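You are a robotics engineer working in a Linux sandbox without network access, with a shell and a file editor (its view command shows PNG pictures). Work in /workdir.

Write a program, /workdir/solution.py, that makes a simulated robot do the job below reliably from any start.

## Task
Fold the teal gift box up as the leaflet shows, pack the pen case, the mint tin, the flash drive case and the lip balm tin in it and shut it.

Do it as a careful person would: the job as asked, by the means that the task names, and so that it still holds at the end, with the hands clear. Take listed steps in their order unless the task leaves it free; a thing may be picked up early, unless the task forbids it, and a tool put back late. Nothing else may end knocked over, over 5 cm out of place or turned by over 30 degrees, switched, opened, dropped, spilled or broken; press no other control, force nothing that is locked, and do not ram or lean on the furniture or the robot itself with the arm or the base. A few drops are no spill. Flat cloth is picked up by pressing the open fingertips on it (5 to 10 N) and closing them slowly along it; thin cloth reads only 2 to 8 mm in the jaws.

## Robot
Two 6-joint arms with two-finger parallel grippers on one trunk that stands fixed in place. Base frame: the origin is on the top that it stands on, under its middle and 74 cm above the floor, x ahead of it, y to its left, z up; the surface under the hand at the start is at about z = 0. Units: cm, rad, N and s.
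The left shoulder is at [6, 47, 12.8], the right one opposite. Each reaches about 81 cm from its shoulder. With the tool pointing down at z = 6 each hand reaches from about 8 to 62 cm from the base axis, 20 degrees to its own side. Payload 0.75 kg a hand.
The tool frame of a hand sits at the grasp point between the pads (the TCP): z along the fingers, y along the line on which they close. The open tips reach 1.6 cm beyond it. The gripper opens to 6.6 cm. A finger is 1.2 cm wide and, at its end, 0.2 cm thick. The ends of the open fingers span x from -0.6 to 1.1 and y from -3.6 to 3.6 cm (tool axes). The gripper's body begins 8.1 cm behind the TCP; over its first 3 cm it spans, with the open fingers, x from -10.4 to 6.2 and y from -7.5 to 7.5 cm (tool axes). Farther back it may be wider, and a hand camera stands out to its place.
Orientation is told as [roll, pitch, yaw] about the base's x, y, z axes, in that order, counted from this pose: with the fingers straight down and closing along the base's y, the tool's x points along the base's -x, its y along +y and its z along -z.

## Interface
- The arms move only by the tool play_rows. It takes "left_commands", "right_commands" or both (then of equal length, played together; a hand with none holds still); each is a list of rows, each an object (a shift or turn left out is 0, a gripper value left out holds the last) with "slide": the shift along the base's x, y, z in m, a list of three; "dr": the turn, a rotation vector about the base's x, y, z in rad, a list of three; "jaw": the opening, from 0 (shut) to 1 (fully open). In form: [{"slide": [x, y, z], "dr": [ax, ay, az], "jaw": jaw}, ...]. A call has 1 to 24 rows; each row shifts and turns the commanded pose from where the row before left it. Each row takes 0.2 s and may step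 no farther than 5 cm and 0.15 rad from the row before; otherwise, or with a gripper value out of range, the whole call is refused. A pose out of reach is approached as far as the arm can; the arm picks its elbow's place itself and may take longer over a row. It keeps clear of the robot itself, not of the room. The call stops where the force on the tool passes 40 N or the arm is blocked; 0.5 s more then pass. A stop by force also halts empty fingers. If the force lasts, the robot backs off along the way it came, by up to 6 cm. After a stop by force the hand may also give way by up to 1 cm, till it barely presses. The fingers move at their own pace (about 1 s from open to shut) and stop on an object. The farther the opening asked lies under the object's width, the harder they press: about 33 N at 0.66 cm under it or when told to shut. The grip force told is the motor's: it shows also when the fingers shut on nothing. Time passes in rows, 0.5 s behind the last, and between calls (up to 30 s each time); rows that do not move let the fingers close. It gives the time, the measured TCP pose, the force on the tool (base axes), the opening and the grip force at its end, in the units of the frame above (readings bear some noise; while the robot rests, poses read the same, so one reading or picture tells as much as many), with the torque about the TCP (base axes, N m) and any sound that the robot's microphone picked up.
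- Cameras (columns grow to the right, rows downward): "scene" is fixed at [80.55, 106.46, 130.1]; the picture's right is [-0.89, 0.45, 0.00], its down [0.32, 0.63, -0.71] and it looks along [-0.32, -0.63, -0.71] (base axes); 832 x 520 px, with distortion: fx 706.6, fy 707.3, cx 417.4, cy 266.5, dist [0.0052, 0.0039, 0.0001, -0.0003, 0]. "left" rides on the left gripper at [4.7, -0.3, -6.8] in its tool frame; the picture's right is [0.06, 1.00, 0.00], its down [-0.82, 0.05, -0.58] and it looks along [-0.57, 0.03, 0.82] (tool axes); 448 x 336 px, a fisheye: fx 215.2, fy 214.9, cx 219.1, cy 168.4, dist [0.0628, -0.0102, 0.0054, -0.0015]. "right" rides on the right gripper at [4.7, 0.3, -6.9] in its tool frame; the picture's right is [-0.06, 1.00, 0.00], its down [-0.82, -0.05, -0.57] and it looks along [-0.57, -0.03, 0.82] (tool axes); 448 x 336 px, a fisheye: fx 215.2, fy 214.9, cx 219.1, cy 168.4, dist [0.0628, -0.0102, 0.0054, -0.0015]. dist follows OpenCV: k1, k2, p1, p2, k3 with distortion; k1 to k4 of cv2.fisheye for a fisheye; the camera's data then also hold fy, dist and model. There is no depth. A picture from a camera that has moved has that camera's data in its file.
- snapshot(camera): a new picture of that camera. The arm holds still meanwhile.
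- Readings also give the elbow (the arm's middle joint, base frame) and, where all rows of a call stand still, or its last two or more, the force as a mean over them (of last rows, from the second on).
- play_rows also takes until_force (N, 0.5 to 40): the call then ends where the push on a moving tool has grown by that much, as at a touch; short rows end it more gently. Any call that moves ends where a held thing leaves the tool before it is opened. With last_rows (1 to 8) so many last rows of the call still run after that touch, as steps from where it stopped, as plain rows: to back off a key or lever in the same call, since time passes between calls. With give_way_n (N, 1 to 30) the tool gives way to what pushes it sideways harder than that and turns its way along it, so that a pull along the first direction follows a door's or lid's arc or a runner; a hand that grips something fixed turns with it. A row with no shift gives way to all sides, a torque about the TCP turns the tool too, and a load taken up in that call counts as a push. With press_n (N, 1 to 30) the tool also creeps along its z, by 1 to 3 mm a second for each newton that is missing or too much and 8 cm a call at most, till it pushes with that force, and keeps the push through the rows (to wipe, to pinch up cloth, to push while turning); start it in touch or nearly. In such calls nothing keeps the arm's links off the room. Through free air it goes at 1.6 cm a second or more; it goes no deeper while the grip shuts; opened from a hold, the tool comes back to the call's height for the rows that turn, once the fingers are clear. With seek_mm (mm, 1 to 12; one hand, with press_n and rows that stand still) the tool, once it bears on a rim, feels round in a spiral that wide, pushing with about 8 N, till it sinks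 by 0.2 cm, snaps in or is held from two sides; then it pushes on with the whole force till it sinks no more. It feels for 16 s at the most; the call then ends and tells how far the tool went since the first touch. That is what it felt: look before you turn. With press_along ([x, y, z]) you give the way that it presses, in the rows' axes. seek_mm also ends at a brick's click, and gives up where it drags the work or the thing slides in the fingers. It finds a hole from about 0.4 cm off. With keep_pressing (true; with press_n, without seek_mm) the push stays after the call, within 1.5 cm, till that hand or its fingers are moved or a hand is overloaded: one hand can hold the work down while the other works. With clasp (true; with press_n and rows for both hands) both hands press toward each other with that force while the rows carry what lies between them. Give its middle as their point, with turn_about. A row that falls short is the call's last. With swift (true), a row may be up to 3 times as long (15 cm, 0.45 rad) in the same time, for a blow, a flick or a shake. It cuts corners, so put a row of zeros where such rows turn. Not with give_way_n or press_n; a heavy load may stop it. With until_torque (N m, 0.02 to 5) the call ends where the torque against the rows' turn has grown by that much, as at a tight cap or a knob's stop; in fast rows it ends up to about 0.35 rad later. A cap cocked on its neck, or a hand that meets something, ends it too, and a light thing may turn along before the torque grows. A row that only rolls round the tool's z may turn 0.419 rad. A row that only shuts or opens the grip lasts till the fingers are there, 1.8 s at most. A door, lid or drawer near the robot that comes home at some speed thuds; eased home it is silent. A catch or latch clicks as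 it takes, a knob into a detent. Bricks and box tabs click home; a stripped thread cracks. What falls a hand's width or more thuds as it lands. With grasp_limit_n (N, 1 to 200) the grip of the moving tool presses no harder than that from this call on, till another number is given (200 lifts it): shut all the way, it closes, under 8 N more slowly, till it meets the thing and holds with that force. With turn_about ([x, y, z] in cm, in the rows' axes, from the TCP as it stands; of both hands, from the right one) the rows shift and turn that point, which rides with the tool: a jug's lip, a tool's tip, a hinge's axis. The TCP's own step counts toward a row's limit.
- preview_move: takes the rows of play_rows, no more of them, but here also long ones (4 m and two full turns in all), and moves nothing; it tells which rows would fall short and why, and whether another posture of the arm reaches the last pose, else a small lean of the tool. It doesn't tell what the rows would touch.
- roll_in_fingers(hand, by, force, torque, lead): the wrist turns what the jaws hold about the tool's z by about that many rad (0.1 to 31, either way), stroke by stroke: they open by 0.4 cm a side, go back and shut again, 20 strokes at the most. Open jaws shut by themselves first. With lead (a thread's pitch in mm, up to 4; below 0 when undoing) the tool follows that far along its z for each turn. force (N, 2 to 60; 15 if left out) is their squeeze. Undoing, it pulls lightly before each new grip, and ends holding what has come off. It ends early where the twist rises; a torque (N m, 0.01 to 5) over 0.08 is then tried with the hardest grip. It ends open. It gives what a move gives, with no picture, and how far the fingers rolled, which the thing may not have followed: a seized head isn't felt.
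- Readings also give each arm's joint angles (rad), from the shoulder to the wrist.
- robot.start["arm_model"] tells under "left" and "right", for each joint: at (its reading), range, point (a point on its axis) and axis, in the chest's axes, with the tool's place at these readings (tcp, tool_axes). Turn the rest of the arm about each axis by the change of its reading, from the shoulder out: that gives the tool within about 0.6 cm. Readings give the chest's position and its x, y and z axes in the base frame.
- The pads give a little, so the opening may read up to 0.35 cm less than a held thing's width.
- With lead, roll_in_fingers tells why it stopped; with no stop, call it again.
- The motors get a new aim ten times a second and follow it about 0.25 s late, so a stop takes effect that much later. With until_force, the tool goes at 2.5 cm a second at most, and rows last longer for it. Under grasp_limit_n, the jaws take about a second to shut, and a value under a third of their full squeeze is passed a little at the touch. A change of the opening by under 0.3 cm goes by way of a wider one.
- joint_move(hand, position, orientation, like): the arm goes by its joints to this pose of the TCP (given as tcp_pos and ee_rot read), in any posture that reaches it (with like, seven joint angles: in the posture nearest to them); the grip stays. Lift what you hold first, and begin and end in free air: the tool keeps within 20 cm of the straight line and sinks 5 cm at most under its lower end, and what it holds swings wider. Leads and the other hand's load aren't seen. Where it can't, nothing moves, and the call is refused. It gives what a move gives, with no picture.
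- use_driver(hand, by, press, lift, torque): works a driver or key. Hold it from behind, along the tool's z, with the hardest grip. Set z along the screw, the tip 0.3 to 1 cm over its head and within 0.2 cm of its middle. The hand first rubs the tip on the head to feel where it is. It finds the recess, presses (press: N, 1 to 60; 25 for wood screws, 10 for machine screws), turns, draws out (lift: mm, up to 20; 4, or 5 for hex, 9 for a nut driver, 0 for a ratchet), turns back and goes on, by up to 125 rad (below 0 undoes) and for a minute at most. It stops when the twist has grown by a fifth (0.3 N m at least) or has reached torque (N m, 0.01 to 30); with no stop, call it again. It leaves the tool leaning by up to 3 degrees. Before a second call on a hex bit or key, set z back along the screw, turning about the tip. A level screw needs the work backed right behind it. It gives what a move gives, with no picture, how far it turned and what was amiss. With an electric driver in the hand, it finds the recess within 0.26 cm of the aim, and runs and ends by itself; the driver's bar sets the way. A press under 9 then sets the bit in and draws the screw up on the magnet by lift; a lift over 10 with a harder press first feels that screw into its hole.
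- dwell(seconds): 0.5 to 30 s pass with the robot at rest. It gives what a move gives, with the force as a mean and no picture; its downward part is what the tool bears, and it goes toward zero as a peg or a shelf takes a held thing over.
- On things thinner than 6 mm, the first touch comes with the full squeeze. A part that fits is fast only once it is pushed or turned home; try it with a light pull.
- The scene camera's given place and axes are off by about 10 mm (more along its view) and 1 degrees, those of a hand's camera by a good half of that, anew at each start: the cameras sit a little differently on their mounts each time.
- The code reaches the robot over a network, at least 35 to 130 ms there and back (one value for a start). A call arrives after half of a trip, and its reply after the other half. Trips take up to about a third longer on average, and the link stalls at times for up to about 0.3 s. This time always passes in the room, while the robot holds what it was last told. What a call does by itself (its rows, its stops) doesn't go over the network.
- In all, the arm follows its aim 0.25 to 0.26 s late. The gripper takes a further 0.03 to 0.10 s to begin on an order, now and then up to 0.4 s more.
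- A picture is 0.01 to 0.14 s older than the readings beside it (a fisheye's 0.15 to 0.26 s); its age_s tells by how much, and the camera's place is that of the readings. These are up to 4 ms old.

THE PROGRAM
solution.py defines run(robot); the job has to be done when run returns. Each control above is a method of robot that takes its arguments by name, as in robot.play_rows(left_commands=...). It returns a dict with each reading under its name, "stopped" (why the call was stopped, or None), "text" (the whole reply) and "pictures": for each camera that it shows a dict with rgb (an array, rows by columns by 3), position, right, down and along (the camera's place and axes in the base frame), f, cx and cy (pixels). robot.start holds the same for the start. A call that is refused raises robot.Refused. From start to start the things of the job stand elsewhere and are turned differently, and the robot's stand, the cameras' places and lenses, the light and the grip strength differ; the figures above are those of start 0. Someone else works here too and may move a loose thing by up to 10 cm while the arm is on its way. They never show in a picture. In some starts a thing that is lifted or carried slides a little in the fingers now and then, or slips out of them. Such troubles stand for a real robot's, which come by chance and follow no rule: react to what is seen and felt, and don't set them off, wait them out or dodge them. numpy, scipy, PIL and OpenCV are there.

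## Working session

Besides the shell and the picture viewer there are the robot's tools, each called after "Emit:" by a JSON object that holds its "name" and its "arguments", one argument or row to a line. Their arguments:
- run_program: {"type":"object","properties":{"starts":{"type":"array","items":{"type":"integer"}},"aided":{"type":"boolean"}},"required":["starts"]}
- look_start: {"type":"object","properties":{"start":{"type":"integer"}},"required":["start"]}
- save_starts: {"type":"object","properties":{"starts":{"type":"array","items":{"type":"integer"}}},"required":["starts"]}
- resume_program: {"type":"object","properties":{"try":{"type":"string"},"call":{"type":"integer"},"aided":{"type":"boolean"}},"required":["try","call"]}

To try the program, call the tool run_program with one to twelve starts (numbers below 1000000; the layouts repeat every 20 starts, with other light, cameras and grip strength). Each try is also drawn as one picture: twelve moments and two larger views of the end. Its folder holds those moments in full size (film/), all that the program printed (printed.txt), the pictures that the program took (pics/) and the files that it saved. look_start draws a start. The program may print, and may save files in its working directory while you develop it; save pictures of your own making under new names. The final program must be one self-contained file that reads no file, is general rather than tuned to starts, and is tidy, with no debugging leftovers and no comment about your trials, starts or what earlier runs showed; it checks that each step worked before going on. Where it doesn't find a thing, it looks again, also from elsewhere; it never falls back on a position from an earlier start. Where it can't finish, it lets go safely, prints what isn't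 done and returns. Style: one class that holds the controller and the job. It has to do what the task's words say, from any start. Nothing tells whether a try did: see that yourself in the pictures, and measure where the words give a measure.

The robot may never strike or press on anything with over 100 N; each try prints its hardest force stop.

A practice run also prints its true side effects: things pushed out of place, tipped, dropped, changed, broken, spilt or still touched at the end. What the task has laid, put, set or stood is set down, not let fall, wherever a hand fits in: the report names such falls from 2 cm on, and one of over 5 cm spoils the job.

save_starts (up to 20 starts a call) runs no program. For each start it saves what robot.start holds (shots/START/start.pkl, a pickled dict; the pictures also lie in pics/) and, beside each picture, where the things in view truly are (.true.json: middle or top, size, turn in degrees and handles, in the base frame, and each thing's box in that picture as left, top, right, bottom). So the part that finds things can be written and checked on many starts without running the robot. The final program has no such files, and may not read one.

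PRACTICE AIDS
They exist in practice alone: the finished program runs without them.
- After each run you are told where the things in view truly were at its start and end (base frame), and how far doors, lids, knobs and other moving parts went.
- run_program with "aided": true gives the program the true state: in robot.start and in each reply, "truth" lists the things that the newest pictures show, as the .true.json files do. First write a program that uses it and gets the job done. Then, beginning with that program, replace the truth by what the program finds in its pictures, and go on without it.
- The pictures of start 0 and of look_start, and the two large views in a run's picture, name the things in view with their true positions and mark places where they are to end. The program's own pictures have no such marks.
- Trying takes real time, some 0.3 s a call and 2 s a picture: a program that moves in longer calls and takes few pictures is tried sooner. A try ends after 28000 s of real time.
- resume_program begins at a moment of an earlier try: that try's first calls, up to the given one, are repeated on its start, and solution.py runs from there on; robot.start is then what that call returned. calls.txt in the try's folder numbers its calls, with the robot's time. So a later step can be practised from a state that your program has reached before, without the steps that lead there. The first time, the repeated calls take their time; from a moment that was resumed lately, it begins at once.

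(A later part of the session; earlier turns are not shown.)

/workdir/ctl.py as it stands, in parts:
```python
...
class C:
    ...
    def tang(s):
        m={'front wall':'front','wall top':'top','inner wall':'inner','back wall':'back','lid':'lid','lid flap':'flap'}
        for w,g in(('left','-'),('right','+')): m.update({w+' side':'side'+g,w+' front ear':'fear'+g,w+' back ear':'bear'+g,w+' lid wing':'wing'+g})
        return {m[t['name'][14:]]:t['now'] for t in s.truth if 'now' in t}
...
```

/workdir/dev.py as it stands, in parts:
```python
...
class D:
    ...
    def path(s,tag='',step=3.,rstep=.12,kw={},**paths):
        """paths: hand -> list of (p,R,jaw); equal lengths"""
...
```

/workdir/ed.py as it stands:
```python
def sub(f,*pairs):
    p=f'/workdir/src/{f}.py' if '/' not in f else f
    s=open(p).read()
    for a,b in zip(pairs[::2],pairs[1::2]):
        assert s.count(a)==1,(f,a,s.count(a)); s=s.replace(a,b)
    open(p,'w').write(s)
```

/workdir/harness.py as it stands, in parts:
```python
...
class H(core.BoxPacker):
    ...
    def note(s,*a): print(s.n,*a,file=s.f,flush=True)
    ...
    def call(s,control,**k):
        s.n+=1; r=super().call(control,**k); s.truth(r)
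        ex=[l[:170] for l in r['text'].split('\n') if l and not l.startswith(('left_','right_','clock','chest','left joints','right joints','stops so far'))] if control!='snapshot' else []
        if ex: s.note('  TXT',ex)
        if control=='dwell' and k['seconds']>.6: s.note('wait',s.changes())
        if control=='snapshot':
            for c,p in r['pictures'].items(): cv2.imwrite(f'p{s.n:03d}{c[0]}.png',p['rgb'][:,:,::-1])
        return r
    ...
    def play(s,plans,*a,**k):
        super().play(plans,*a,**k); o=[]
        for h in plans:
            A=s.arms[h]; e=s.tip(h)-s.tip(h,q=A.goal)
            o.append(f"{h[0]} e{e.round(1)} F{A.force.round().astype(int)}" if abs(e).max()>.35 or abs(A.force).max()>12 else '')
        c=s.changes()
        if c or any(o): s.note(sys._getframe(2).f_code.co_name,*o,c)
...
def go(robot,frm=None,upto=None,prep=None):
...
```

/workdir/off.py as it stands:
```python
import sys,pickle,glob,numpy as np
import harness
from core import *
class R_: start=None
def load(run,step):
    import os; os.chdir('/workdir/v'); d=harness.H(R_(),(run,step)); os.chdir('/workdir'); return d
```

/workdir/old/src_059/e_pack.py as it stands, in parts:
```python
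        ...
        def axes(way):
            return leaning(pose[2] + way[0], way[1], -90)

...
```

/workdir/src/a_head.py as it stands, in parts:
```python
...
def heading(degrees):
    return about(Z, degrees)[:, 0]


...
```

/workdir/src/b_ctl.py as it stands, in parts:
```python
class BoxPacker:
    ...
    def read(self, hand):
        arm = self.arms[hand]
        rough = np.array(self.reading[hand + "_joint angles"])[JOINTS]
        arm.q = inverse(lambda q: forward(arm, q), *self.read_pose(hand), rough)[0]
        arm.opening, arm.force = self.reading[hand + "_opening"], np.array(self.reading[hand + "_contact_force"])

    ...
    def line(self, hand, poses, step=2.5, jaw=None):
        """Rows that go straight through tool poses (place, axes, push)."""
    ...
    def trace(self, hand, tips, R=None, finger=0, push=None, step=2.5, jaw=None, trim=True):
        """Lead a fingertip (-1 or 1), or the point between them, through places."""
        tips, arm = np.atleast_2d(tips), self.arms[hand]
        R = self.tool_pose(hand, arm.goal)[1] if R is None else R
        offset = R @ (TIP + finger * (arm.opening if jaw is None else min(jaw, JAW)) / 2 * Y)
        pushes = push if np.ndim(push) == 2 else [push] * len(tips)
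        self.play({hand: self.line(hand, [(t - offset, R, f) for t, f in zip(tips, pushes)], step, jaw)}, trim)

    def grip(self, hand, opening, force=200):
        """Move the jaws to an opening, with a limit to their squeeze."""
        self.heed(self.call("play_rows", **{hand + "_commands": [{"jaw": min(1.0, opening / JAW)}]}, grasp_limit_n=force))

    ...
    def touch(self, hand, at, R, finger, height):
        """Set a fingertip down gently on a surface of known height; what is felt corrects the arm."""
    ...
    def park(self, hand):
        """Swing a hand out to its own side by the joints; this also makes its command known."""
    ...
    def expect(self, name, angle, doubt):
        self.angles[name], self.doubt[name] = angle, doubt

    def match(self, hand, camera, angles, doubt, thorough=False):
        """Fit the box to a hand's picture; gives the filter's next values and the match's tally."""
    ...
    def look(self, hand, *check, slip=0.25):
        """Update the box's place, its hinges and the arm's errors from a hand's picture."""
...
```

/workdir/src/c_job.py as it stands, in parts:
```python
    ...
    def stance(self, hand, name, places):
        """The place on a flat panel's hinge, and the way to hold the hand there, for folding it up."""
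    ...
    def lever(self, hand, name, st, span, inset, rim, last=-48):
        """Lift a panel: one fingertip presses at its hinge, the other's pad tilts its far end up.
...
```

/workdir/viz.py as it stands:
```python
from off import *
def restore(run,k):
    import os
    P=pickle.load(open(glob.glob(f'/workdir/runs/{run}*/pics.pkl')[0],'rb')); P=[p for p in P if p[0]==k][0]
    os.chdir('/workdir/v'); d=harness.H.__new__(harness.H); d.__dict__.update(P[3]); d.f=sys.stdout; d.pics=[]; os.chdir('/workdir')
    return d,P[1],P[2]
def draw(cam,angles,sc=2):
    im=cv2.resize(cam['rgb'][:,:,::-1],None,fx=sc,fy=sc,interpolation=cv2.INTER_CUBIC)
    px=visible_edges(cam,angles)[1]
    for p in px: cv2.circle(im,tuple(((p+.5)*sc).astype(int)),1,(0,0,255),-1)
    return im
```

```bash
cd /workdir && awk '$1>=430 && $1<=701' runs/065_start2/log.txt | grep -E "choose|look| [PGR] |fold_up|crease|TROUBLE|touch r" | grep -v " touch r e" | cut -c1-120 | head -110
```

```text
430 look r  98/103 d [-0.08 -0.64  0.01] w-=97~2(96) 
433 choose 0.25 ((-19.7, 9.25), 180, -12)
437 look r  114/143 d [ 0.03 -0.13 -0.04]  ['s-', 'be-']
443 touch right -0.05 [ 0.8 -3.3 10.6]
444 P [ 0. -0. -0.] [-2. -9. 10.] 4.75 
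445 G [ 0.   0.2 -0.1] [ 0. -1. 13.] 3.48 
446 fold_up r e[ 0.1 -0.6 -1.3] F[-3  2  9] box[28.5, -15.1, 0.2, 87.0, 0]
446 R [ 0.1 -0.6 -1.3] [-3.  2.  9.] 0.0 
450 look r  115/143 d [-0.12  0.58 -0.03]  ['s-', 'be-']
456 touch right -0.03 [0.9 1.2 6.1]
457 P [ 0.  0. -0.] [-1. -2. 11.] 4.81 
458 G [ 0.1  0.1 -0.1] [-1. -0. 12.] 3.71 box[28.4, -14.9, 0.2, 87.0, 0]
459 fold_up r e[ 0.2 -0.6 -1.4] F[-1  2  7] box[28.6, -15.3, 0.2, 88.0, 0]
459 R [ 0.2 -0.6 -1.4] [-1.  2.  7.] 0.01 
463 look r  104/129 d [-0.03  0.43 -0.01]  ['s-', 'be-']
469 touch right -0.03 [-0.5 -2.8  7.2]
470 fold_up r e[ 0.  0. -0.] F[-3 -4 14] 
470 P [ 0.  0. -0.] [-3. -5. 14.] 4.75 
471 G [ 0.1  0.2 -0. ] [-1.  5. 14.] 3.68 box[28.5, -15.3, 0.2, 87.0, 0]
472 fold_up r e[ 0.2 -0.7 -1.4] F[0 1 7] box[28.6, -15.7, 0.2, 88.0, 0]
472 R [ 0.2 -0.7 -1.4] [-1.  1.  7.] 0.0 
476 look r  108/139 d [ 0.01  0.51 -0.01]  ['s-', 'be-']
482 touch right -0.02 [ 2.   3.  11.5]
483 fold_up r e[0. 0. 0.] F[-1  0 12] 
483 P [0. 0. 0.] [-1. -0. 12.] 4.79 
484 G [ 0.1  0.1 -0. ] [-2.  1. 12.] 3.77 
485 fold_up r e[ 0.3 -0.8 -1.4] F[-1  2  7] box[28.8, -16.1, 0.2, 89.0, 0]
485 R [ 0.3 -0.8 -1.4] [-1.  2.  7.] 0.0 
489 look r  134/160 d [-0.02  0.57 -0.  ] w+=2~5(0) ['s-', 'be-']
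494 touch right 0.01 [ 1.1  1.  10.5]
495 fold_up r e[ 0.  0. -0.] F[-1 -5 13] 
495 P [ 0.  0. -0.] [-0. -5. 13.] 4.73 
496 G [ 0.   0.1 -0. ] [-1.  1. 10.] 3.36 
497 fold_up r e[ 0.  -0.6 -1.3] F[-1  2  7] box[28.8, -16.7, 0.2, 90.0, 0]
497 R [ 0.  -0.6 -1.3] [-1.  2.  7.] 0.0 
501 look r  130/156 d [ 0.12  0.89 -0.01] w+=4~5(0) ['s-', 'be-']
507 touch right -0.01 [ 1.8 -0.7 10.5]
508 fold_up r e[ 0. -0. -0.] F[ 0 -3 17] 
508 P [ 0. -0. -0.] [-0. -3. 17.] 4.73 
509 G [ 0.1  0.1 -0. ] [-1.  2. 12.] 3.69 box[28.8, -16.6, 0.2, 89.0, 0]
510 fold_up r e[ 0.2 -0.9 -1.4] F[-1  2  6] box[29.0, -17.0, 0.2, 90.0, 0]
510 R [ 0.2 -0.9 -1.4] [-1.  2.  6.] 0.0 
514 look r  122/147 d [-0.13  0.49 -0.02] w+=2~5(0) ['s-', 'be-']
520 touch right -0.04 [ 2.   0.7 10.6]
521 fold_up r e[ 0. -0. -0.] F[ 1 -1 14] 
521 P [ 0. -0. -0.] [ 1. -1. 14.] 4.77 
522 G [ 0.  0. -0.] [ 1. -1. 14.] 3.87 box[28.9, -16.9, 0.2, 89.0, 0]
523 fold_up r e[ 0.1 -0.8 -1.3] F[0 3 7] be-=86 box[29.1, -17.2, 0.2, 91.0, 0]
523 R [ 0.1 -0.8 -1.3] [0. 3. 7.] 0.01 
527 look r  130/153 d [-0.06  0.24 -0.04] w+=2~4(0) ['s-', 'be-']
533 touch right -0.01 [ 0.7 -1.6  9. ]
534 fold_up r e[ 0.  0. -0.] F[-1 -4 13] 
534 P [ 0.  0. -0.] [-1. -4. 13.] 4.78 
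535 G [ 0.1  0.2 -0. ] [-1.  2. 13.] 3.71 box[29.1, -17.1, 0.2, 90.0, 0]
536 fold_up r e[ 0.1 -0.7 -1.3] F[-2  3  8] box[29.2, -17.3, 0.2, 92.0, 0]
536 R [ 0.1 -0.7 -1.3] [-2.  3.  8.] 0.0 
540 look r  120/143 d [ 0.15  0.54 -0.01]  ['s-', 'be-']
546 touch right -0.0 [-0.2 -2.5  7.7]
547 fold_up r e[ 0.  0. -0.] F[ 0 -2 14] 
547 P [ 0.  0. -0.] [-0. -2. 14.] 4.71 
548 G [ 0.1  0.2 -0. ] [-1. -2. 10.] 3.77 box[29.2, -17.2, 0.2, 91.0, 0]
549 fold_up r e[ 0.2 -0.8 -1.4] F[0 2 7] box[29.3, -17.5, 0.2, 92.0, 0]
549 R [ 0.2 -0.8 -1.4] [-0.  2.  7.] 0.0 
553 look r  128/156 d [-0.03  0.19 -0.03] w+=3~5(0) ['s-', 'be-']
559 touch right -0.03 [0.5 1.3 8.6]
560 P [ 0. -0. -0.] [-1. -1. 12.] 4.85 
561 G [ 0.  -0.  -0.1] [ 1.  3. 14.] 3.54 box[29.2, -17.4, 0.2, 91.0, 0]
562 fold_up r e[ 0.  -0.8 -1.4] F[0 2 6] box[29.4, -17.9, 0.2, 92.0, 0]
562 R [ 0.  -0.8 -1.4] [-0.  2.  6.] 0.01 
566 look r  123/148 d [-0.06  0.45 -0.01]  ['s-', 'be-']
572 touch right -0.02 [ 2.2 -2.1  9.8]
573 fold_up r e[ 0.  0. -0.] F[ 0  0 16] 
573 P [ 0.  0. -0.] [ 0.  0. 16.] 4.71 
574 G [ 0.   0.1 -0. ] [-1. -1. 12.] 3.7 box[29.3, -17.8, 0.2, 91.0, 0]
575 fold_up r e[ 0.1 -0.8 -1.4] F[0 2 6] box[29.5, -18.3, 0.2, 92.0, 0]
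575 R [ 0.1 -0.8 -1.4] [0. 2. 6.] 0.02 
579 look r  134/161 d [-0.02  0.61 -0.02] w+=3~5(0) ['s-', 'be-']
585 touch right -0.04 [ 0.2 -2.3 10.2]
586 fold_up r e[0. 0. 0.] F[ 0 -2 15] 
586 P [0. 0. 0.] [-0. -2. 15.] 4.76 
587 G [ 0.   0.1 -0. ] [-1. -1. 13.] 3.86 
588 fold_up r e[ 0.1 -0.8 -1.4] F[0 1 7] box[29.6, -18.6, 0.2, 93.0, 0]
588 R [ 0.1 -0.8 -1.4] [0. 1. 7.] 0.0 
589 TROUBLE the wing+ does not come up
605 look r  242/258 d [-0.55  0.13  0.05]  
607 look l  293/310 d [-0.03  0.26  0.1 ]  
610 choose 0.28 ((-19.7, 9.25), 180, -12)
613 look r  105/133 d [ 0.11 -0.11 -0.05] w+=3~5(0) ['s-', 'be-']
619 touch right -0.01 [0.3 0.9 7.7]
620 fold_up r e[ 0.  0. -0.] F[-1  2 16] 
620 P [ 0.  0. -0.] [-1.  2. 16.] 4.76 
621 G [ 0.1  0.1 -0. ] [-1.  7. 13.] 3.83 box[29.5, -18.5, 0.2, 92.0, 0]
622 fold_up r e[-0.  -0.9 -1.4] F[0 1 6] box[29.4, -18.9, 0.2, 93.0, 0]
622 R [-0.  -0.9 -1.4] [0. 1. 6.] 0.01 
626 look r  123/150 d [ 0.18  0.39 -0.04] w+=2~5(0) ['s-', 'be-']
632 touch right -0.06 [0.8 1.  9.2]
633 fold_up r e[ 0.  0. -0.] F[ 0  0 15] 
633 P [ 0.  0. -0.] [-0.  0. 15.] 4.72 
634 G [ 0.1  0.1 -0. ] [-0.  3. 13.] 3.98 box[29.4, -18.7, 0.2, 92.0, 0]
635 fold_up r e[ 0.  -0.9 -1.3] F[0 3 6] w+=4 box[29.3, -19.1, 0.2, 93.0, 0]
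635 R [ 0.  -0.9 -1.3] [-0.  3.  6.] 0.0 
636 fold_up  box[29.5, -18.9, 0.2, 94.0, 0]
639 look r  128/156 d [ 0.22  0.48 -0.05] w+=4~5(4) ['s-', 'be-']
645 touch right -0.07 [-0.2 -0.3 10.8]
646 fold_up r e[ 0.  0. -0.] F[ 0  2 18] 
646 P [ 0.  0. -0.] [ 0.  2. 18.] 4.7 
647 G [ 0.   0.1 -0. ] [ 2.  4. 18.] 4.0 
648 fold_up r e[ 0.1 -0.3  0. ] F[-2 -6 25] w+=55 box[29.8, -19.3, 0.2, 94.0, 0]
648 R [ 0.1 -0.3  0. ] [-3. -6. 25.] 3.51 
650 fold_up  w+=30
```

```bash
cd /workdir && python3 - <<'E'
import glob,re,collections
for r in sorted(glob.glob('runs/06[2-5]*')):
    L=open(r+'/log.txt').read().split('\n'); step=''; o=collections.OrderedDict(); ch=''
    for l in L:
        w=l.split()
        if len(w)<2: continue
        if w[1]=='=====': step=w[2]
        if w[1]=='choose' and '((' in l: ch=l[l.index('(('):]
        if w[1]=='G': g=re.search(r'\] ([\d.]+)',l[l.index('] [')+2:]).group(1); ev=l[l.index('[')+1:l.index(']')].split()
        if w[1]=='R':
            op=float(re.search(r'\] ([\d.]+)',l[l.index('] [')+2:]).group(1)); o.setdefault((step,ch),[]).append(g+('*' if op>1 else ''))
    print(r)
    for k,v in o.items(): print('   ',k[0],k[1],' '.join(v))
E
cat > solution.py <<'E'
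import sys; sys.path.insert(0,'/workdir')
import harness
from harness import core
from core import *
def exp(d):
    hand,name='right','wing+'; arm=d.arms[hand]
    d.park('left'); st=d.stance(hand,name,[(-19.7,9.25)])
    for extra,inset,sq,sq2,push in ((0.4,.45,7.5,14,18),(0.4,.45,7.5,14,18),(0.4,.9,7.5,7.5,18),(-1,.9,7.5,7.5,18),(2,.9,7.5,7.5,18)):
        d.fly(hand,st.hinge()+1.8*st.out+2.5*Z,st.axes(4),6,5 if d.n>8 else 9); d.look(hand,name,slip=2)
        if d.tang[name]>12: break
        d.note('EXP',extra,inset,sq,sq2,push)
        span=3.65; gap=span+inset+.7; first=np.degrees(CARD/gap)+extra
        at=st.hinge()+(CARD+st.corner)*Z-inset*st.out
        d.trace(hand,at+1.5*Z,st.axes(first),-st.outer,jaw=gap)
        d.touch(hand,at[:2],st.axes(first),-st.outer,at[2])
        d.play({hand:[(arm.goal,-9*Z,None)]})
        def rec(t):
            d.call('snapshot',camera='right')
            d.note('X',t,'in',(d.tip(hand,-st.outer)-at).round(2),'out',(d.tip(hand,st.outer)-at).round(2),arm.force.round(),np.array(d.reading['right_wrist_torque']),arm.opening,d.reading['right_finger_force'],d.tang[name],d.tbox[:2])
        rec('P'); d.grip(hand,0,sq); rec('G')
        pivot = TIP - st.outer * min(arm.opening, span) / 2 * Y
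        def pose(tilt, shift, push=None): return at + shift - st.axes(tilt) @ pivot, st.axes(tilt), push
        for t in (first,first-2,first-4,first-6,first-9,first-13):
            d.play({hand:d.line(hand,[pose(t,0,-push*Z)],jaw=0)},grasp_limit_n=sq2); rec(round(t))
            if arm.opening<2.5: break
        d.play({hand:d.line(hand,[pose(first,.5*Z),pose(first,3*Z)],jaw=5)},grasp_limit_n=200)
    raise SystemExit
def run(robot):
    try: harness.go(robot,frm=('065_start2','wing_far'),prep=exp)
    except SystemExit: pass
E
```

```text
runs/062_start10
    sides ((0, -9.65), 0, 0) 4.9*
    sides ((0, 9.65), 180, 0) 4.84 4.44*
runs/062_start2
    sides ((0, -9.65), 0, 0) 4.56*
    sides ((3, 9.65), 180, 0) 4.46 4.71 5.12 4.87 4.92 4.69*
runs/063_start10
    sides ((0, -9.65), 0, 0) 5.41* 5.19*
    sides ((3, 9.65), 180, 0) 4.59 4.58*
runs/063_start2
    sides ((0, -9.65), 0, 0) 5.52*
    sides ((3, 9.65), 180, 0) 4.7 4.46 4.99 4.87 4.65*
    front ((12.5, 0), 0, 0) 4.73*
    front ((7.15, 0), 0, 0) 5.32*
runs/064_start10
    sides ((0, -9.65), 0, 0) 4.96*
    sides ((0, 9.65), 180, 0) 4.86*
    front ((12.5, 0), 0, 0) 4.65*
    front ((7.15, 0), 0, 0) 5.41*
    wing_near ((-19.7, -9.25), 0, 0) 3.78*
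    wing_far ((-19.7, 9.25), 180, -12) 3.72 3.56*
    flap ((-25.2, -2), 180, 12) 4.21*
runs/064_start2
    sides ((0, -9.65), 0, 0) 5.41*
    sides ((3, 9.65), 180, 0) 4.83 4.46*
runs/065_start13
    sides ((0, -9.65), 0, 0) 5.3*
    sides ((0, 9.65), 180, 0) 4.98* 4.47*
    front ((12.5, 0), 0, 0) 4.6*
    front ((7.15, 0), 0, 0) 5.43*
    wing_near ((-19.7, -9.25), 0, 0) 4.02 3.81*
    wing_far ((-19.7, 9.25), 180, -12) 3.51 3.77 3.55 3.82 3.76 4.0 3.7 3.62 3.76 3.79 3.55 3.46
    wing_far ((-18, 9.25), 180, -12) 3.95 3.97 3.95 3.9*
    flap ((-25.2, 0), 180, 0) 4.34*
runs/065_start2
    sides ((0, -9.65), 0, 0) 4.82*
    sides ((3, 9.65), 180, 0) 4.83 4.93 4.72*
    front ((12.5, 0), 0, 0) 4.53*
    front ((7.15, 0), 0, 0) 5.45*
    wing_near ((-19.7, -9.25), 180, 0) 3.82*
    wing_far ((-19.7, 9.25), 180, -12) 3.48 3.71 3.68 3.77 3.36 3.69 3.87 3.71 3.77 3.54 3.7 3.86 3.83 3.98 4.0*
    flap ((-25.2, 0), 180, 0) 3.93*
```

Emit:
{"name": "resume_program", "arguments": {
  "try": "065_start2",
  "call": 430,
  "aided": true
}}

```text
start 2: the program ran to its end; ended at 923 s after 111 calls; force stops 0; side effects: none; picture: runs/066_start2/film.png
truly, at the start (base frame, cm): teal gift box middle [20.0, -17.0, 0.2], turned 90.0 degrees; pen case middle [20.3, 19.2, 1.4], turned -103.0 degrees; teal gift box inside top [19.8, -17.0, 0.3], turned 90.0 degrees; mint tin middle [13.9, 25.0, 1.3], turned -103.0 degrees; flash drive case middle [12.0, 16.6, 1.4], turned -103.0 degrees; lip balm tin middle [5.5, 22.5, 1.4], turned -103.0 degrees; teal gift box right front ear middle [29.7, -5.0, 0.2], turned to -0.0 degrees (shut 90.0, open 0.0); teal gift box inner wall middle [34.8, -17.0, 0.2], turned to 0.0 degrees (shut 90.0, open 0.0);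 teal gift box wall top middle [32.2, -17.0, 0.2], turned to -0.0 degrees (shut 90.0, open 0.0); teal gift box front wall middle [29.5, -17.0, 0.2], turned to -0.0 degrees (shut 90.0, open 0.0); teal gift box right side middle [20.0, -5.0, 0.2], turned to 0.0 degrees (shut 90.0, open 0.0); teal gift box left front ear middle [29.7, -29.0, 0.2], turned to -0.0 degrees (shut 90.0, open 0.0); teal gift box right back ear middle [10.5, -5.0, 0.2], turned to 0.0 degrees (shut 90.0, open 0.0); teal gift box back wall middle [10.4, -17.0, 0.2], turned to -0.0 degrees (shut 90.0, open 0.0); teal gift box left side middle [20.0, -29.0, 0.2], turned to 0.0 degrees (shut 90.0, open 0.0); gift tray middle [12.5, 20.9, 0.6], turned -103.0 degrees
truly, at the end (base frame, cm): teal gift box middle [29.6, -19.3, 0.2], turned 89.0 degrees; pen case middle [20.3, 19.2, 1.4], turned -103.0 degrees; teal gift box inside top [29.5, -19.3, 0.3], turned 89.0 degrees; mint tin middle [13.9, 25.0, 1.3], turned -103.0 degrees; flash drive case middle [12.0, 16.6, 1.4], turned -103.0 degrees; lip balm tin middle [5.5, 22.5, 1.4], turned -103.0 degrees; teal gift box right lid wing middle [10.9, -8.1, 0.2], turned to 0.1 degrees (shut 90.0, open 0.0); teal gift box lid middle [11.1, -19.1, 0.2], turned to 0.0 degrees (shut 90.0, open 0.0); teal gift box right back ear middle [22.8, -12.2, 2.5], turned to 89.5 degrees (shut 90.0, open 0.0); teal gift box lid flap middle [2.5, -19.0, 0.2], turned to 0.5 degrees (shut 90.0, open 0.0); teal gift box back wall middle [20.1, -19.2, 0.2], turned to -0.0 degrees (shut 90.0, open 0.0); teal gift box right side middle [29.7, -9.6, 2.5], turned to 90.2 degrees (shut 90.0, open 0.0); teal gift box left lid wing middle [10.7, -28.1, 1.9], turned to 95.6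 degrees (shut 90.0, open 0.0); teal gift box left back ear middle [22.6, -26.1, 2.4], turned to 86.2 degrees (shut 90.0, open 0.0); teal gift box right front ear middle [36.5, -12.6, 2.5], turned to 89.6 degrees (shut 90.0, open 0.0); gift tray middle [12.5, 20.9, 0.6], turned -103.0 degrees
truly, parts that move: teal gift box right front ear turns from 90 (shut) to 0 (open) degrees: -0 at the start, -35.7 to 155.9 on the way, 89.6 at the end; teal gift box inner wall turns from 90 (shut) to 0 (open) degrees: 0 at the start, 0 to 137.2 on the way, 98.2 at the end; teal gift box wall top turns from 90 (shut) to 0 (open) degrees: -0 at the start, -0.3 to 82.4 on the way, 80.7 at the end; teal gift box front wall turns from 90 (shut) to 0 (open) degrees: -0 at the start, -0.3 to 90.7 on the way, 89.5 at the end; teal gift box right side turns from 90 (shut) to 0 (open) degrees: 0 at the start, 0 to 150.5 on the way, 90.2 at the end; teal gift box left front ear turns from 90 (shut) to 0 (open) degrees: -0 at the start, -68.4 to 155.1 on the way, 89.6 at the end; teal gift box right back ear turns from 90 (shut) to 0 (open) degrees: 0 at the start, -36.2 to 155.6 on the way, 89.5 at the end; teal gift box back wall turns from 90 (shut) to 0 (open) degrees: -0 at the start, -0.6 to 0.5 on the way, -0 at the end
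```

```bash
cd /workdir && d=$(ls -d runs/* | tail -1); echo $d; grep -E " X |EXP|look|choose" $d/log.txt | cut -c1-170
```

```text
runs/066_start2
433 choose 0.25 ((-19.7, 9.25), 180, -12)
437 look r  120/147 d [ 0.03 -0.14 -0.04]  ['be-', 's-']
437 EXP 0.4 0.45 7.5 14 18
445 X P in [-0.05  0.08 -0.  ] out [-0.07  4.84 -0.33] [-2. -6. 11.] [ 0.27  0.02 -0.06] 4.77 0.0 0.5 (28.4, -14.4)
447 X G in [ 0.02  0.91 -0.09] out [-0.01  4.42 -0.32] [-2.  2. 13.] [-0.1   0.05  0.06] 3.51 6.3 0.3 (28.3, -14.3)
449 X 4 in [ 0.31  0.6  -0.07] out [ 0.31  3.38 -0.25] [-1.  7.  7.] [-0.07  0.09 -0.09] 2.79 11.0 1.3 (28.6, -15.3)
451 X 2 in [ 0.33  0.6  -0.05] out [ 0.32  3.32 -0.15] [ 1. 10.  8.] [-0.35 -0.01  0.05] 2.72 11.9 2.7 (28.7, -15.4)
453 X 0 in [ 0.33  0.48 -0.01] out [ 0.33  3.2  -0.01] [ 1. 10.  9.] [-0.36  0.    0.07] 2.72 12.3 4.5 (28.7, -15.5)
455 X -2 in [ 0.34  1.02 -0.07] out [ 0.33  1.96 -0.05] [ 1.  3. 10.] [-0.25  0.11  0.06] 0.94 1.8 -0.0 (28.6, -15.3)
459 look r  125/157 d [-0.48  0.38  0.03]  ['be-', 's-']
459 EXP 0.4 0.45 7.5 14 18
466 X P in [ 0.03  0.08 -0.02] out [ 0.    4.8  -0.33] [-0. -2. 16.] [ 0.15  0.07 -0.03] 4.73 0.0 0.0 (28.6, -15.2)
468 X G in [ 0.06  0.67 -0.07] out [ 0.05  4.45 -0.31] [ 0.  2. 12.] [-0.02 -0.08  0.03] 3.78 5.6 0.1 (28.5, -15.1)
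470 X 4 in [ 0.18  0.31 -0.04] out [ 0.18  3.52 -0.24] [ 1. 11.  9.] [-0.26  0.14  0.03] 3.22 8.2 1.3 (28.7, -15.9)
472 X 2 in [ 0.23  0.45 -0.04] out [ 0.24  3.17 -0.13] [ 1. 10.  8.] [-0.3   0.01  0.01] 2.72 12.8 2.8 (28.8, -16.1)
474 X 0 in [ 0.25  0.61 -0.04] out [ 0.25  3.01 -0.04] [1. 8. 9.] [-0.06  0.    0.01] 2.4 2.1 -0.1 (28.8, -16.1)
478 look r  109/134 d [-0.18  0.98 -0.02] w+=1~5(-0) ['be-', 's-']
478 EXP 0.4 0.9 7.5 7.5 18
486 X P in [-0.03  0.2  -0.01] out [-0.08  5.42 -0.3 ] [-1. -2. 13.] [ 0.11  0.06 -0.03] 5.23 0.1 -0.0 (28.8, -16.1)
488 X G in [-0.01  0.71 -0.07] out [-0.03  5.01 -0.32] [-1. -2. 15.] [-0.11 -0.06  0.04] 4.31 7.2 0.1 (28.8, -15.9)
490 X 4 in [ 0.26 -0.02 -0.05] out [ 0.24  4.06 -0.27] [ 0. 11.  8.] [-0.3   0.05  0.08] 4.08 5.3 0.1 (29.0, -16.7)
492 X 2 in [ 0.24 -0.04 -0.06] out [ 0.22  4.04 -0.18] [ 0. 10.  8.] [-0.34  0.02  0.05] 4.08 5.6 1.7 (29.0, -16.8)
494 X 0 in [ 0.25 -0.05 -0.06] out [ 0.23  4.02 -0.01] [ 0. 10.  9.] [-0.35  0.01  0.05] 4.07 5.9 4.4 (29.0, -16.8)
496 X -2 in [ 0.27 -0.08 -0.08] out [0.26 4.02 0.09] [ 1. 10. 10.] [-0.35  0.07  0.14] 4.1 5.1 6.1 (29.0, -16.8)
498 X -5 in [ 0.26 -0.21 -0.04] out [0.25 3.86 0.33] [ 2. 11.  9.] [-0.38 -0.01  0.14] 4.09 5.1 9.1 (29.0, -17.0)
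500 X -9 in [ 0.26 -0.22 -0.05] out [0.25 3.82 0.59] [ 1.  8. 10.] [-0.36  0.05 -0.03] 4.09 5.0 12.4 (29.0, -17.0)
504 look r  115/140 d [-0.24  1.08 -0.04] w+=1~4(0) ['be-', 's-']
504 EXP -1 0.9 7.5 7.5 18
512 X P in [ 0.08 -0.19 -0.02] out [ 0.09  5.   -0.22] [-2.  2. 14.] [-0.39  0.06  0.  ] 5.19 0.9 0.1 (29.0, -17.1)
514 X G in [ 0.1  -0.06 -0.02] out [ 0.1   4.69 -0.22] [-2. -2. 14.] [-0.35  0.03 -0.04] 4.76 8.2 0.2 (29.0, -17.0)
516 X 2 in [ 0.19 -0.37 -0.01] out [ 0.18  4.32 -0.19] [ 0. 10.  8.] [-0.24  0.13 -0.05] 4.69 5.4 0.6 (29.2, -17.3)
518 X 0 in [ 0.21 -0.43 -0.02] out [ 0.2   4.22 -0.02] [ 1. 10.  8.] [-0.31  0.04  0.09] 4.65 5.1 3.3 (29.2, -17.4)
520 X -2 in [ 0.21 -0.5  -0.01] out [0.21 4.14 0.12] [ 2. 10.  9.] [-0.39  0.04  0.  ] 4.65 5.3 5.2 (29.2, -17.5)
522 X -4 in [ 0.2  -0.53 -0.  ] out [0.19 4.1  0.3 ] [ 2. 10. 10.] [-0.38  0.03  0.02] 4.64 4.6 7.9 (29.2, -17.5)
524 X -7 in [ 0.23 -0.51 -0.01] out [0.22 4.06 0.54] [ 1.  9. 11.] [-0.46  0.04  0.04] 4.61 9.1 11.5 (29.2, -17.5)
526 X -11 in [ 0.22 -0.28  0.  ] out [0.2  3.05 0.61] [-0.  2.  8.] [ 0.   -0.08 -0.03] 3.38 0.1 0.1 (29.2, -17.4)
530 look r  107/132 d [-0.11  0.76 -0.04]  ['be-', 's-']
530 EXP 2 0.9 7.5 7.5 18
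536 X P in [0.13 0.05 0.  ] out [ 0.07  5.29 -0.48] [ 0.  0. 14.] [ 0.17  0.11 -0.03] 5.26 0.0 0.2 (29.2, -17.7)
538 X G in [ 0.18  1.5  -0.24] out [ 0.17  4.24 -0.48] [ 1.  5. 11.] [-0.19 -0.01  0.07] 2.75 7.9 0.2 (29.3, -17.8)
540 X 5 in [ 0.29  0.24 -0.25] out [ 0.28  2.61 -0.47] [ 1. 10.  6.] [-0.15  0.01  0.01] 2.38 8.3 -0.0 (29.5, -19.1)
```

```bash
cd /workdir && python3 - <<'E'
from ed import sub
sub('c_job','''        pivot = TIP - st.outer * min(arm.opening, span) / 2 * Y

        def pose(tilt, shift, push=None):
            return at + shift - st.axes(tilt) @ pivot, st.axes(tilt), push

        if arm.opening > span - 1.2:
            tilts = np.r_[first, first, np.linspace(first, last, 13)]
            self.play({hand: self.line(hand, [pose(t, 0, -18 * Z) for t in tilts], jaw=0)}, grasp_limit_n=14)
            self.rec(hand, 'R')
        if arm.opening > span - 1.8:''','''        pivot = TIP - st.outer * (arm.opening - 0.2) / 2 * Y
        at[:2] = (self.tip(hand, -st.outer) + 0.1 * st.out)[:2]

        def pose(tilt, shift, push=None):
            return at + shift - st.axes(tilt) @ pivot, st.axes(tilt), push

        for tilts, squeeze in ((np.r_[first, np.linspace(first, -4, 3)], 7.5), (np.linspace(-4, last, 11), 13)):
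            if arm.opening > span - 1.2:
                self.play({hand: self.line(hand, [pose(t, 0, -22 * Z) for t in tilts], jaw=0)}, grasp_limit_n=squeeze)
                self.rec(hand, 'R')
        if arm.opening > span - 1.8:''','width, inset=0.45, last','width, inset=1.0, last')
E
cat > solution.py <<'E'
import sys; sys.path.insert(0,'/workdir')
import harness
from harness import core
from core import *
def exp(d):
    hand,name='right','wing+'; arm=d.arms[hand]
    d.park('left'); st=d.stance(hand,name,[(-19.7,9.25)])
    w=d.wait; d.wait=lambda s:w(min(s,1))
    for last in (-13,)*6+(-48,):
        d.fly(hand,st.hinge()+1.8*st.out+2.5*Z,st.axes(4),6,5 if d.n>433 else 9); d.expect(name,d.tang[name],2); d.look(hand,slip=2)
        rim=3.65*heading(d.tang[name])[:2]
        d.lever(hand,name,st,rim[0],1.0,rim,last)
    raise SystemExit
def run(robot):
    try: harness.go(robot,frm=('065_start2','wing_far'),prep=exp)
    except SystemExit: pass
E
```

```text
(no output)
```

Emit:
{"name": "resume_program", "arguments": {
  "try": "065_start2",
  "call": 430,
  "aided": true
}}

```text
start 2: the program ran to its end; ended at 977 s after 110 calls; force stops 0; side effects: none; picture: runs/067_start2/film.png
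truly, at the start (base frame, cm): teal gift box middle [20.0, -17.0, 0.2], turned 90.0 degrees; pen case middle [20.3, 19.2, 1.4], turned -103.0 degrees; teal gift box inside top [19.8, -17.0, 0.3], turned 90.0 degrees; mint tin middle [13.9, 25.0, 1.3], turned -103.0 degrees; flash drive case middle [12.0, 16.6, 1.4], turned -103.0 degrees; lip balm tin middle [5.5, 22.5, 1.4], turned -103.0 degrees; teal gift box right front ear middle [29.7, -5.0, 0.2], turned to -0.0 degrees (shut 90.0, open 0.0); teal gift box inner wall middle [34.8, -17.0, 0.2], turned to 0.0 degrees (shut 90.0, open 0.0); teal gift box wall top middle [32.2, -17.0, 0.2], turned to -0.0 degrees (shut 90.0, open 0.0); teal gift box front wall middle [29.5, -17.0, 0.2], turned to -0.0 degrees (shut 90.0, open 0.0); teal gift box right side middle [20.0, -5.0, 0.2], turned to 0.0 degrees (shut 90.0, open 0.0); teal gift box left front ear middle [29.7, -29.0, 0.2], turned to -0.0 degrees (shut 90.0, open 0.0); teal gift box right back ear middle [10.5, -5.0, 0.2], turned to 0.0 degrees (shut 90.0, open 0.0); teal gift box back wall middle [10.4, -17.0, 0.2], turned to -0.0 degrees (shut 90.0, open 0.0); teal gift box left side middle [20.0, -29.0, 0.2], turned to 0.0 degrees (shut 90.0, open 0.0); gift tray middle [12.5, 20.9, 0.6], turned -103.0 degrees
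truly, at the end (base frame, cm): teal gift box middle [29.9, -16.8, 0.2], turned 91.0 degrees; pen case middle [20.3, 19.2, 1.4], turned -103.0 degrees; teal gift box inside top [29.7, -16.8, 0.3], turned 91.0 degrees; mint tin middle [13.9, 25.0, 1.3], turned -103.0 degrees; flash drive case middle [12.0, 16.6, 1.4], turned -103.0 degrees; lip balm tin middle [5.5, 22.5, 1.4], turned -103.0 degrees; teal gift box right lid wing middle [10.9, -6.4, 1.0], turned to 27.1 degrees (shut 90.0, open 0.0); teal gift box lid middle [11.4, -17.1, 0.2], turned to 0.1 degrees (shut 90.0, open 0.0); teal gift box right back ear middle [22.9, -9.9, 2.5], turned to 89.5 degrees (shut 90.0, open 0.0); teal gift box lid flap middle [2.8, -17.3, 0.2], turned to 0.4 degrees (shut 90.0, open 0.0); teal gift box back wall middle [20.4, -17.0, 0.2], turned to -0.1 degrees (shut 90.0, open 0.0); teal gift box right side middle [29.7, -7.2, 2.5], turned to 90.2 degrees (shut 90.0, open 0.0); teal gift box left lid wing middle [11.2, -26.2, 1.9], turned to 95.6 degrees (shut 90.0, open 0.0); teal gift box left back ear middle [23.0, -23.9, 2.4], turned to 86.2 degrees (shut 90.0, open 0.0); teal gift box right front ear middle [36.6, -10.0, 2.5], turned to 89.6 degrees (shut 90.0, open 0.0); teal gift box inner wall middle [36.3, -16.7, 2.7], turned to 98.5 degrees (shut 90.0, open 0.0)
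truly, parts that move: teal gift box right front ear turns from 90 (shut) to 0 (open) degrees: -0 at the start, -0 to 89.6 on the way, 89.6 at the end; teal gift box inner wall turns from 90 (shut) to 0 (open) degrees: 0 at the start, 0 to 98.5 on the way, 98.5 at the end; teal gift box wall top turns from 90 (shut) to 0 (open) degrees: -0 at the start, -0 to 80.7 on the way, 80.5 at the end; teal gift box front wall turns from 90 (shut) to 0 (open) degrees: -0 at the start, -0 to -0 on the way, -0 at the end; teal gift box right side turns from 90 (shut) to 0 (open) degrees: 0 at the start, 0 to 90.2 on the way, 90.2 at the end; teal gift box left front ear turns from 90 (shut) to 0 (open) degrees: -0 at the start, -0 to -0 on the way, -0 at the end; teal gift box right back ear turns from 90 (shut) to 0 (open) degrees: 0 at the start, 0 to 89.5 on the way, 89.5 at the end; teal gift box back wall turns from 90 (shut) to 0 (open) degrees: -0 at the start, -0.1 to -0 on the way, -0.1 at the end
```

```bash
cd /workdir && d=$(ls -d runs/* | tail -1); echo $d; grep -E " [PGR] |w\+=|choose" $d/log.txt | grep -v look | cut -c1-130
```

```text
runs/067_start2
433 choose 0.25 ((-19.7, 9.25), 180, -12)
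444 P [ 0.  0. -0.] [-2. -9. 11.] 5.35 
445 G [ 0.1  0.3 -0.1] [-1.  0. 12.] 3.59 
446 exp  w+=7
446 R [-0.  -0.  -0.1] [-1. 10. 10.] 3.56 
447 exp  w+=16
447 R [ 0.  -0.1 -0.1] [-2. 10. 10.] 3.51 
449 exp  w+=1 box[28.6, -14.6, 0.2, 88.0, 0]
459 P [ 0. -0. -0.] [-2. -8. 12.] 5.25 
460 G [ 0.1  0.2 -0. ] [-1. -2. 10.] 3.84 
461 exp  w+=8
461 R [ 0.  -0.1 -0.1] [-3.  9. 11.] 3.78 
462 exp r e[ 0.1 -0.2 -0. ] F[ 0 11 12] w+=17 box[28.7, -14.8, 0.2, 88.0, 0]
462 R [ 0.1 -0.2 -0. ] [-0. 11. 12.] 3.47 
464 exp  w+=3
474 P [ 0. -0. -0.] [ 0.  0. 14.] 5.26 
475 G [ 0.   0.1 -0. ] [-1.  1. 13.] 4.15 
476 exp  w+=10 box[28.8, -15.0, 0.2, 88.0, 0]
476 R [ 0.  -0.1 -0.1] [-2. 10. 10.] 4.08 
477 exp  w+=18 box[28.9, -15.3, 0.2, 88.0, 0]
477 R [ 0.1 -0.2 -0.1] [ 0. 10. 12.] 3.52 
479 exp  w+=4 box[29.1, -15.5, 0.2, 89.0, 0]
489 P [ 0. -0. -0.] [ 0. -2. 13.] 5.29 
490 G [ 0.   0.2 -0.1] [ 0.  4. 14.] 4.14 
491 exp r e[ 0.  -0.  -0.1] F[-1  9 12] w+=11
491 R [ 0.  -0.  -0.1] [-1.  9. 12.] 4.14 
492 exp  w+=19 box[29.2, -15.7, 0.2, 89.0, 0]
492 R [ 0.1 -0.2 -0.1] [ 0. 11. 10.] 3.67 
494 exp  w+=6 box[29.3, -15.9, 0.2, 90.0, 0]
504 P [-0.  0. -0.] [ 0.  3. 17.] 5.32 
505 G [ 0.1  0.  -0. ] [-1.  1. 13.] 4.37 box[29.3, -15.7, 0.2, 89.0, 0]
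506 exp  w+=14 box[29.3, -15.9, 0.2, 90.0, 0]
506 R [ 0.1 -0.2 -0. ] [-0. 10. 11.] 4.33 
507 exp  w+=21 box[29.5, -16.2, 0.2, 90.0, 0]
507 R [ 0.1 -0.2 -0.1] [ 2.  9. 11.] 3.68 
509 exp  w+=7 box[29.5, -16.4, 0.2, 91.0, 0]
519 P [ 0. -0.  0.] [-0. -2. 12.] 5.31 
520 G [ 0.  0. -0.] [-1.  0. 11.] 4.0 box[29.5, -16.2, 0.2, 90.0, 0]
521 exp  w+=14
521 R [ 0.  -0.1 -0.1] [-0. 10. 10.] 3.95 
522 exp  w+=22 box[29.7, -16.5, 0.2, 90.0, 0]
522 R [ 0.1 -0.2 -0.1] [ 1. 10. 11.] 3.61 
524 exp  w+=7 box[29.8, -16.7, 0.2, 91.0, 0]
535 P [ 0.  0. -0.] [ 1.  1. 14.] 5.25 
536 G [ 0.1  0.1 -0.1] [-0.  4. 13.] 4.17 box[29.7, -16.6, 0.2, 90.0, 0]
537 exp  w+=15
537 R [ 0.  -0.  -0.1] [-1. 10. 11.] 4.15 
538 exp r e[ 0.1 -0.4 -0.1] F[-2 -2 22] w+=57 box[29.9, -16.8, 0.2, 91.0, 0]
538 R [ 0.1 -0.4 -0.1] [-2. -2. 22.] 3.51 
540 exp  w+=27
```

```bash
cd /workdir && awk '$1>=881 && $1<=998' runs/065_start13/log.txt | grep -v "wait $" | grep -E "see|grip|put|TROUBLE|look l|TXT|choose" | cut -c1-150; echo; awk '$1>=91 && $1<=135' runs/065_start2/log.txt | grep -v "wait $" | grep -E "choose|TROUBLE|preview|box|look" | cut -c1-250; grep -n "slip\|left the tool" runs/065_start13/printed.txt runs/065_start13/calls.txt | tail -5; ls runs/065_start13/pics | tail -3
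```

```text
881 look l  165/173 d [-0.29 -0.03 -0.01]  
881 see flas 0.9 [ 1.  -0.4  2. ] err [ 0.  -0.3 -0.3] off [-0.2 -0.1]
886 see lip  0.35 [-2.2 39.4  0. ] err [  0.3  -0.2 -53.3] off 
887 choose 1.0 (np.float64(0.0), 24, -90)
890 see lip  0.67 [-2.4 39.3  0. ] err [  0.1  -0.2 -53.3] off 
897 grip 0.81 0.84 [ 0.  -0.1  0. ] [-0.  1.  0.] 4.87 
898   TXT ['stopped in row 6 (left hand): the held thing left the tool; the commanded pose is now the measured one']
903 look l  74/74 d [-0.   -0.06 -0.02]  
903 TROUBLE the lip balm tin slipped from the fingers
921 look l  260/271 d [-0.19  0.39 -0.03]  
926 see lip  0.35 [-2.3 38.8  0. ] err [  0.2  -0.2 -52.4] off 
927 choose 1.0 (np.float64(0.0), 24, -90)
930 see lip  0.66 [-2.5 38.8  0. ] err [  0.1  -0.1 -52.4] off 
938 grip 0.76 0.88 [ 0.1 -0.1  0.1] [ 3. -2. -0.] 4.88 
939   TXT ['stopped in row 6 (left hand): the held thing left the tool; the commanded pose is now the measured one']
941 put l e[ 0.1 -0.   0.4] F[-1  4  0] 
944 look l  74/74 d [ 0.03 -0.06  0.02]  
944 TROUBLE the lip balm tin slipped from the fingers
962 look l  262/271 d [-0.14  0.19 -0.02]  
967 see lip  0.36 [-2.5 38.9  0. ] err [  0.2  -0.  -52.4] off 
968 choose 1.0 (np.float64(0.0), 24, -90)
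971 see lip  0.67 [-2.6 38.9  0. ] err [  0.1  -0.  -52.4] off 
979 grip 0.77 0.88 [0.2 0.  0.1] [-1.  1. -0.] 4.85 
984 look l  74/74 d [ 0.   -0.11  0.02]  
984 see lip  0.72 [1.4 5.  0. ] err [ 0.  -0.1 37.7] off [-0.1 -0.1]
992 put 0.11 [ 0.1 -0.1  0.3] [ 0. -1.  6.] 4.85 
998 look l  80/80 d [-0.52 -0.26  0.01]  
998 see lip  0.7 [1.1 5.1 0. ] err [-0.  -0.1 36.6] off [-0.3 -0.1]

96 look r  133/151 d [0.21 0.07 0.01] s-=14~3(74) ['fe-']
104 slide r e[-0.2 -0.4  0. ] F[-6 -9 14] box[23.3, -12.3, 0.2, 93.0, 0]
107 look r  126/144 d [ 0.39  0.55 -0.04] s-=18~2(74) ['fe-']
107 TROUBLE the right hand cannot reach its work
123 look r  164/168 d [ 0.13  0.16 -0.04] s+=37~4(75) fe+=46~10(-1) be+=0~8(0) s-=75~2(74) 
125 look l  241/264 d [-0.08  0.07 -0.06] s+=74~2(75) fe+=-1~2(-1) 
130 look r  117/122 d [-0.04 -0.08  0.02] s-=74~2(74) 
131 choose 0.96 (0, np.float64(15.0))
134 look r  110/112 d [ 0.07  0.12 -0.06] s-=75~2(74) 
runs/065_start13/printed.txt:2:Trying to pack the lip balm tin: the lip balm tin slipped from the fingers.
runs/065_start13/printed.txt:3:Trying to pack the lip balm tin: the lip balm tin slipped from the fingers.
985_left.png
989_left.json
989_left.png
```

```bash
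cd /workdir && python3 - <<'E'
from viz import *
for k in (96,123):
    d,h,cam=restore('065_start2',k)
    print({n:(round(d.angles[n]),round(d.doubt[n],1)) for n in NAMES if d.doubt[n]>1})
    f=d.match(h,cam,d.angles,d.doubt,True); print(f.tally,f.score,f.astray,{n:round(a) for n,a in f.angles.items() if abs(a)>3})
    name='side-' if k==96 else 'side+'
    for a in range(5,100,22):
        t=d.match(h,cam,{**f.angles,name:a},{**d.doubt,name:8}); print(a,round(t.angles[name]),t.tally,t.score,t.astray)
E
awk '$1>=85 && $1<=96' runs/065_start2/log.txt | cut -c1-150; python3 v/ov2.py 065_start2:96 065_start2:123
```

```text
{'side+': (75, 4), 'side-': (6, 8)}
(np.int64(133), np.int64(151)) 248 {'front ear-'} {'side+': 75, 'side-': 14}
5 15 (np.int64(132), np.int64(151)) 245 {'front ear-'}
27 16 (np.int64(133), np.int64(152)) 247 {'front ear-'}
49 49 (np.int64(98), np.int64(123)) 171 {'back ear-'}
71 76 (np.int64(127), np.int64(129)) 252 set()
93 76 (np.int64(125), np.int64(127)) 248 set()
{'side+': (75, 10), 'front ear+': (0, 10), 'back ear+': (0, 10), 'side-': (18, np.float64(2.4))}
(np.int64(121), np.int64(194)) 169 {'front ear-', 'side-'} {'side+': 73, 'side-': 18}
5 30 (np.int64(122), np.int64(210)) 156 {'front ear-', 'side-'}
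27 35 (np.int64(132), np.int64(210)) 186 {'front ear-', 'side-'}
49 37 (np.int64(136), np.int64(210)) 198 {'front ear-', 'side-'}
71 72 (np.int64(122), np.int64(195)) 171 {'front ear-', 'side-'}
93 83 (np.int64(115), np.int64(191)) 154 {'front ear-', 'side-'}
85 fold_up r e[0.  0.3 0.6] F[ 2 10  6] s+=82 box[20.1, -17.3, 0.2, 93.0, 0]
86 fold_up  box[20.1, -17.6, 0.2, 92.0, 0]
87 fold_up  s+=130 box[20.0, -17.8, 0.2, 93.0, 0]
87 crease [-0.  -0.2 -0. ] [-1. -2. 11.] 0.19 
88 wait s+=131
89 fold_up  front=1 s+=75 box[19.8, -17.7, 0.2, 92.0, 0]
91 ===== ears_far 188.5
92 slide l e[-0.3  0.2  0.4] F[-3  1 -5] 
96 look r  133/151 d [0.21 0.07 0.01] s-=14~3(74) ['fe-']
```

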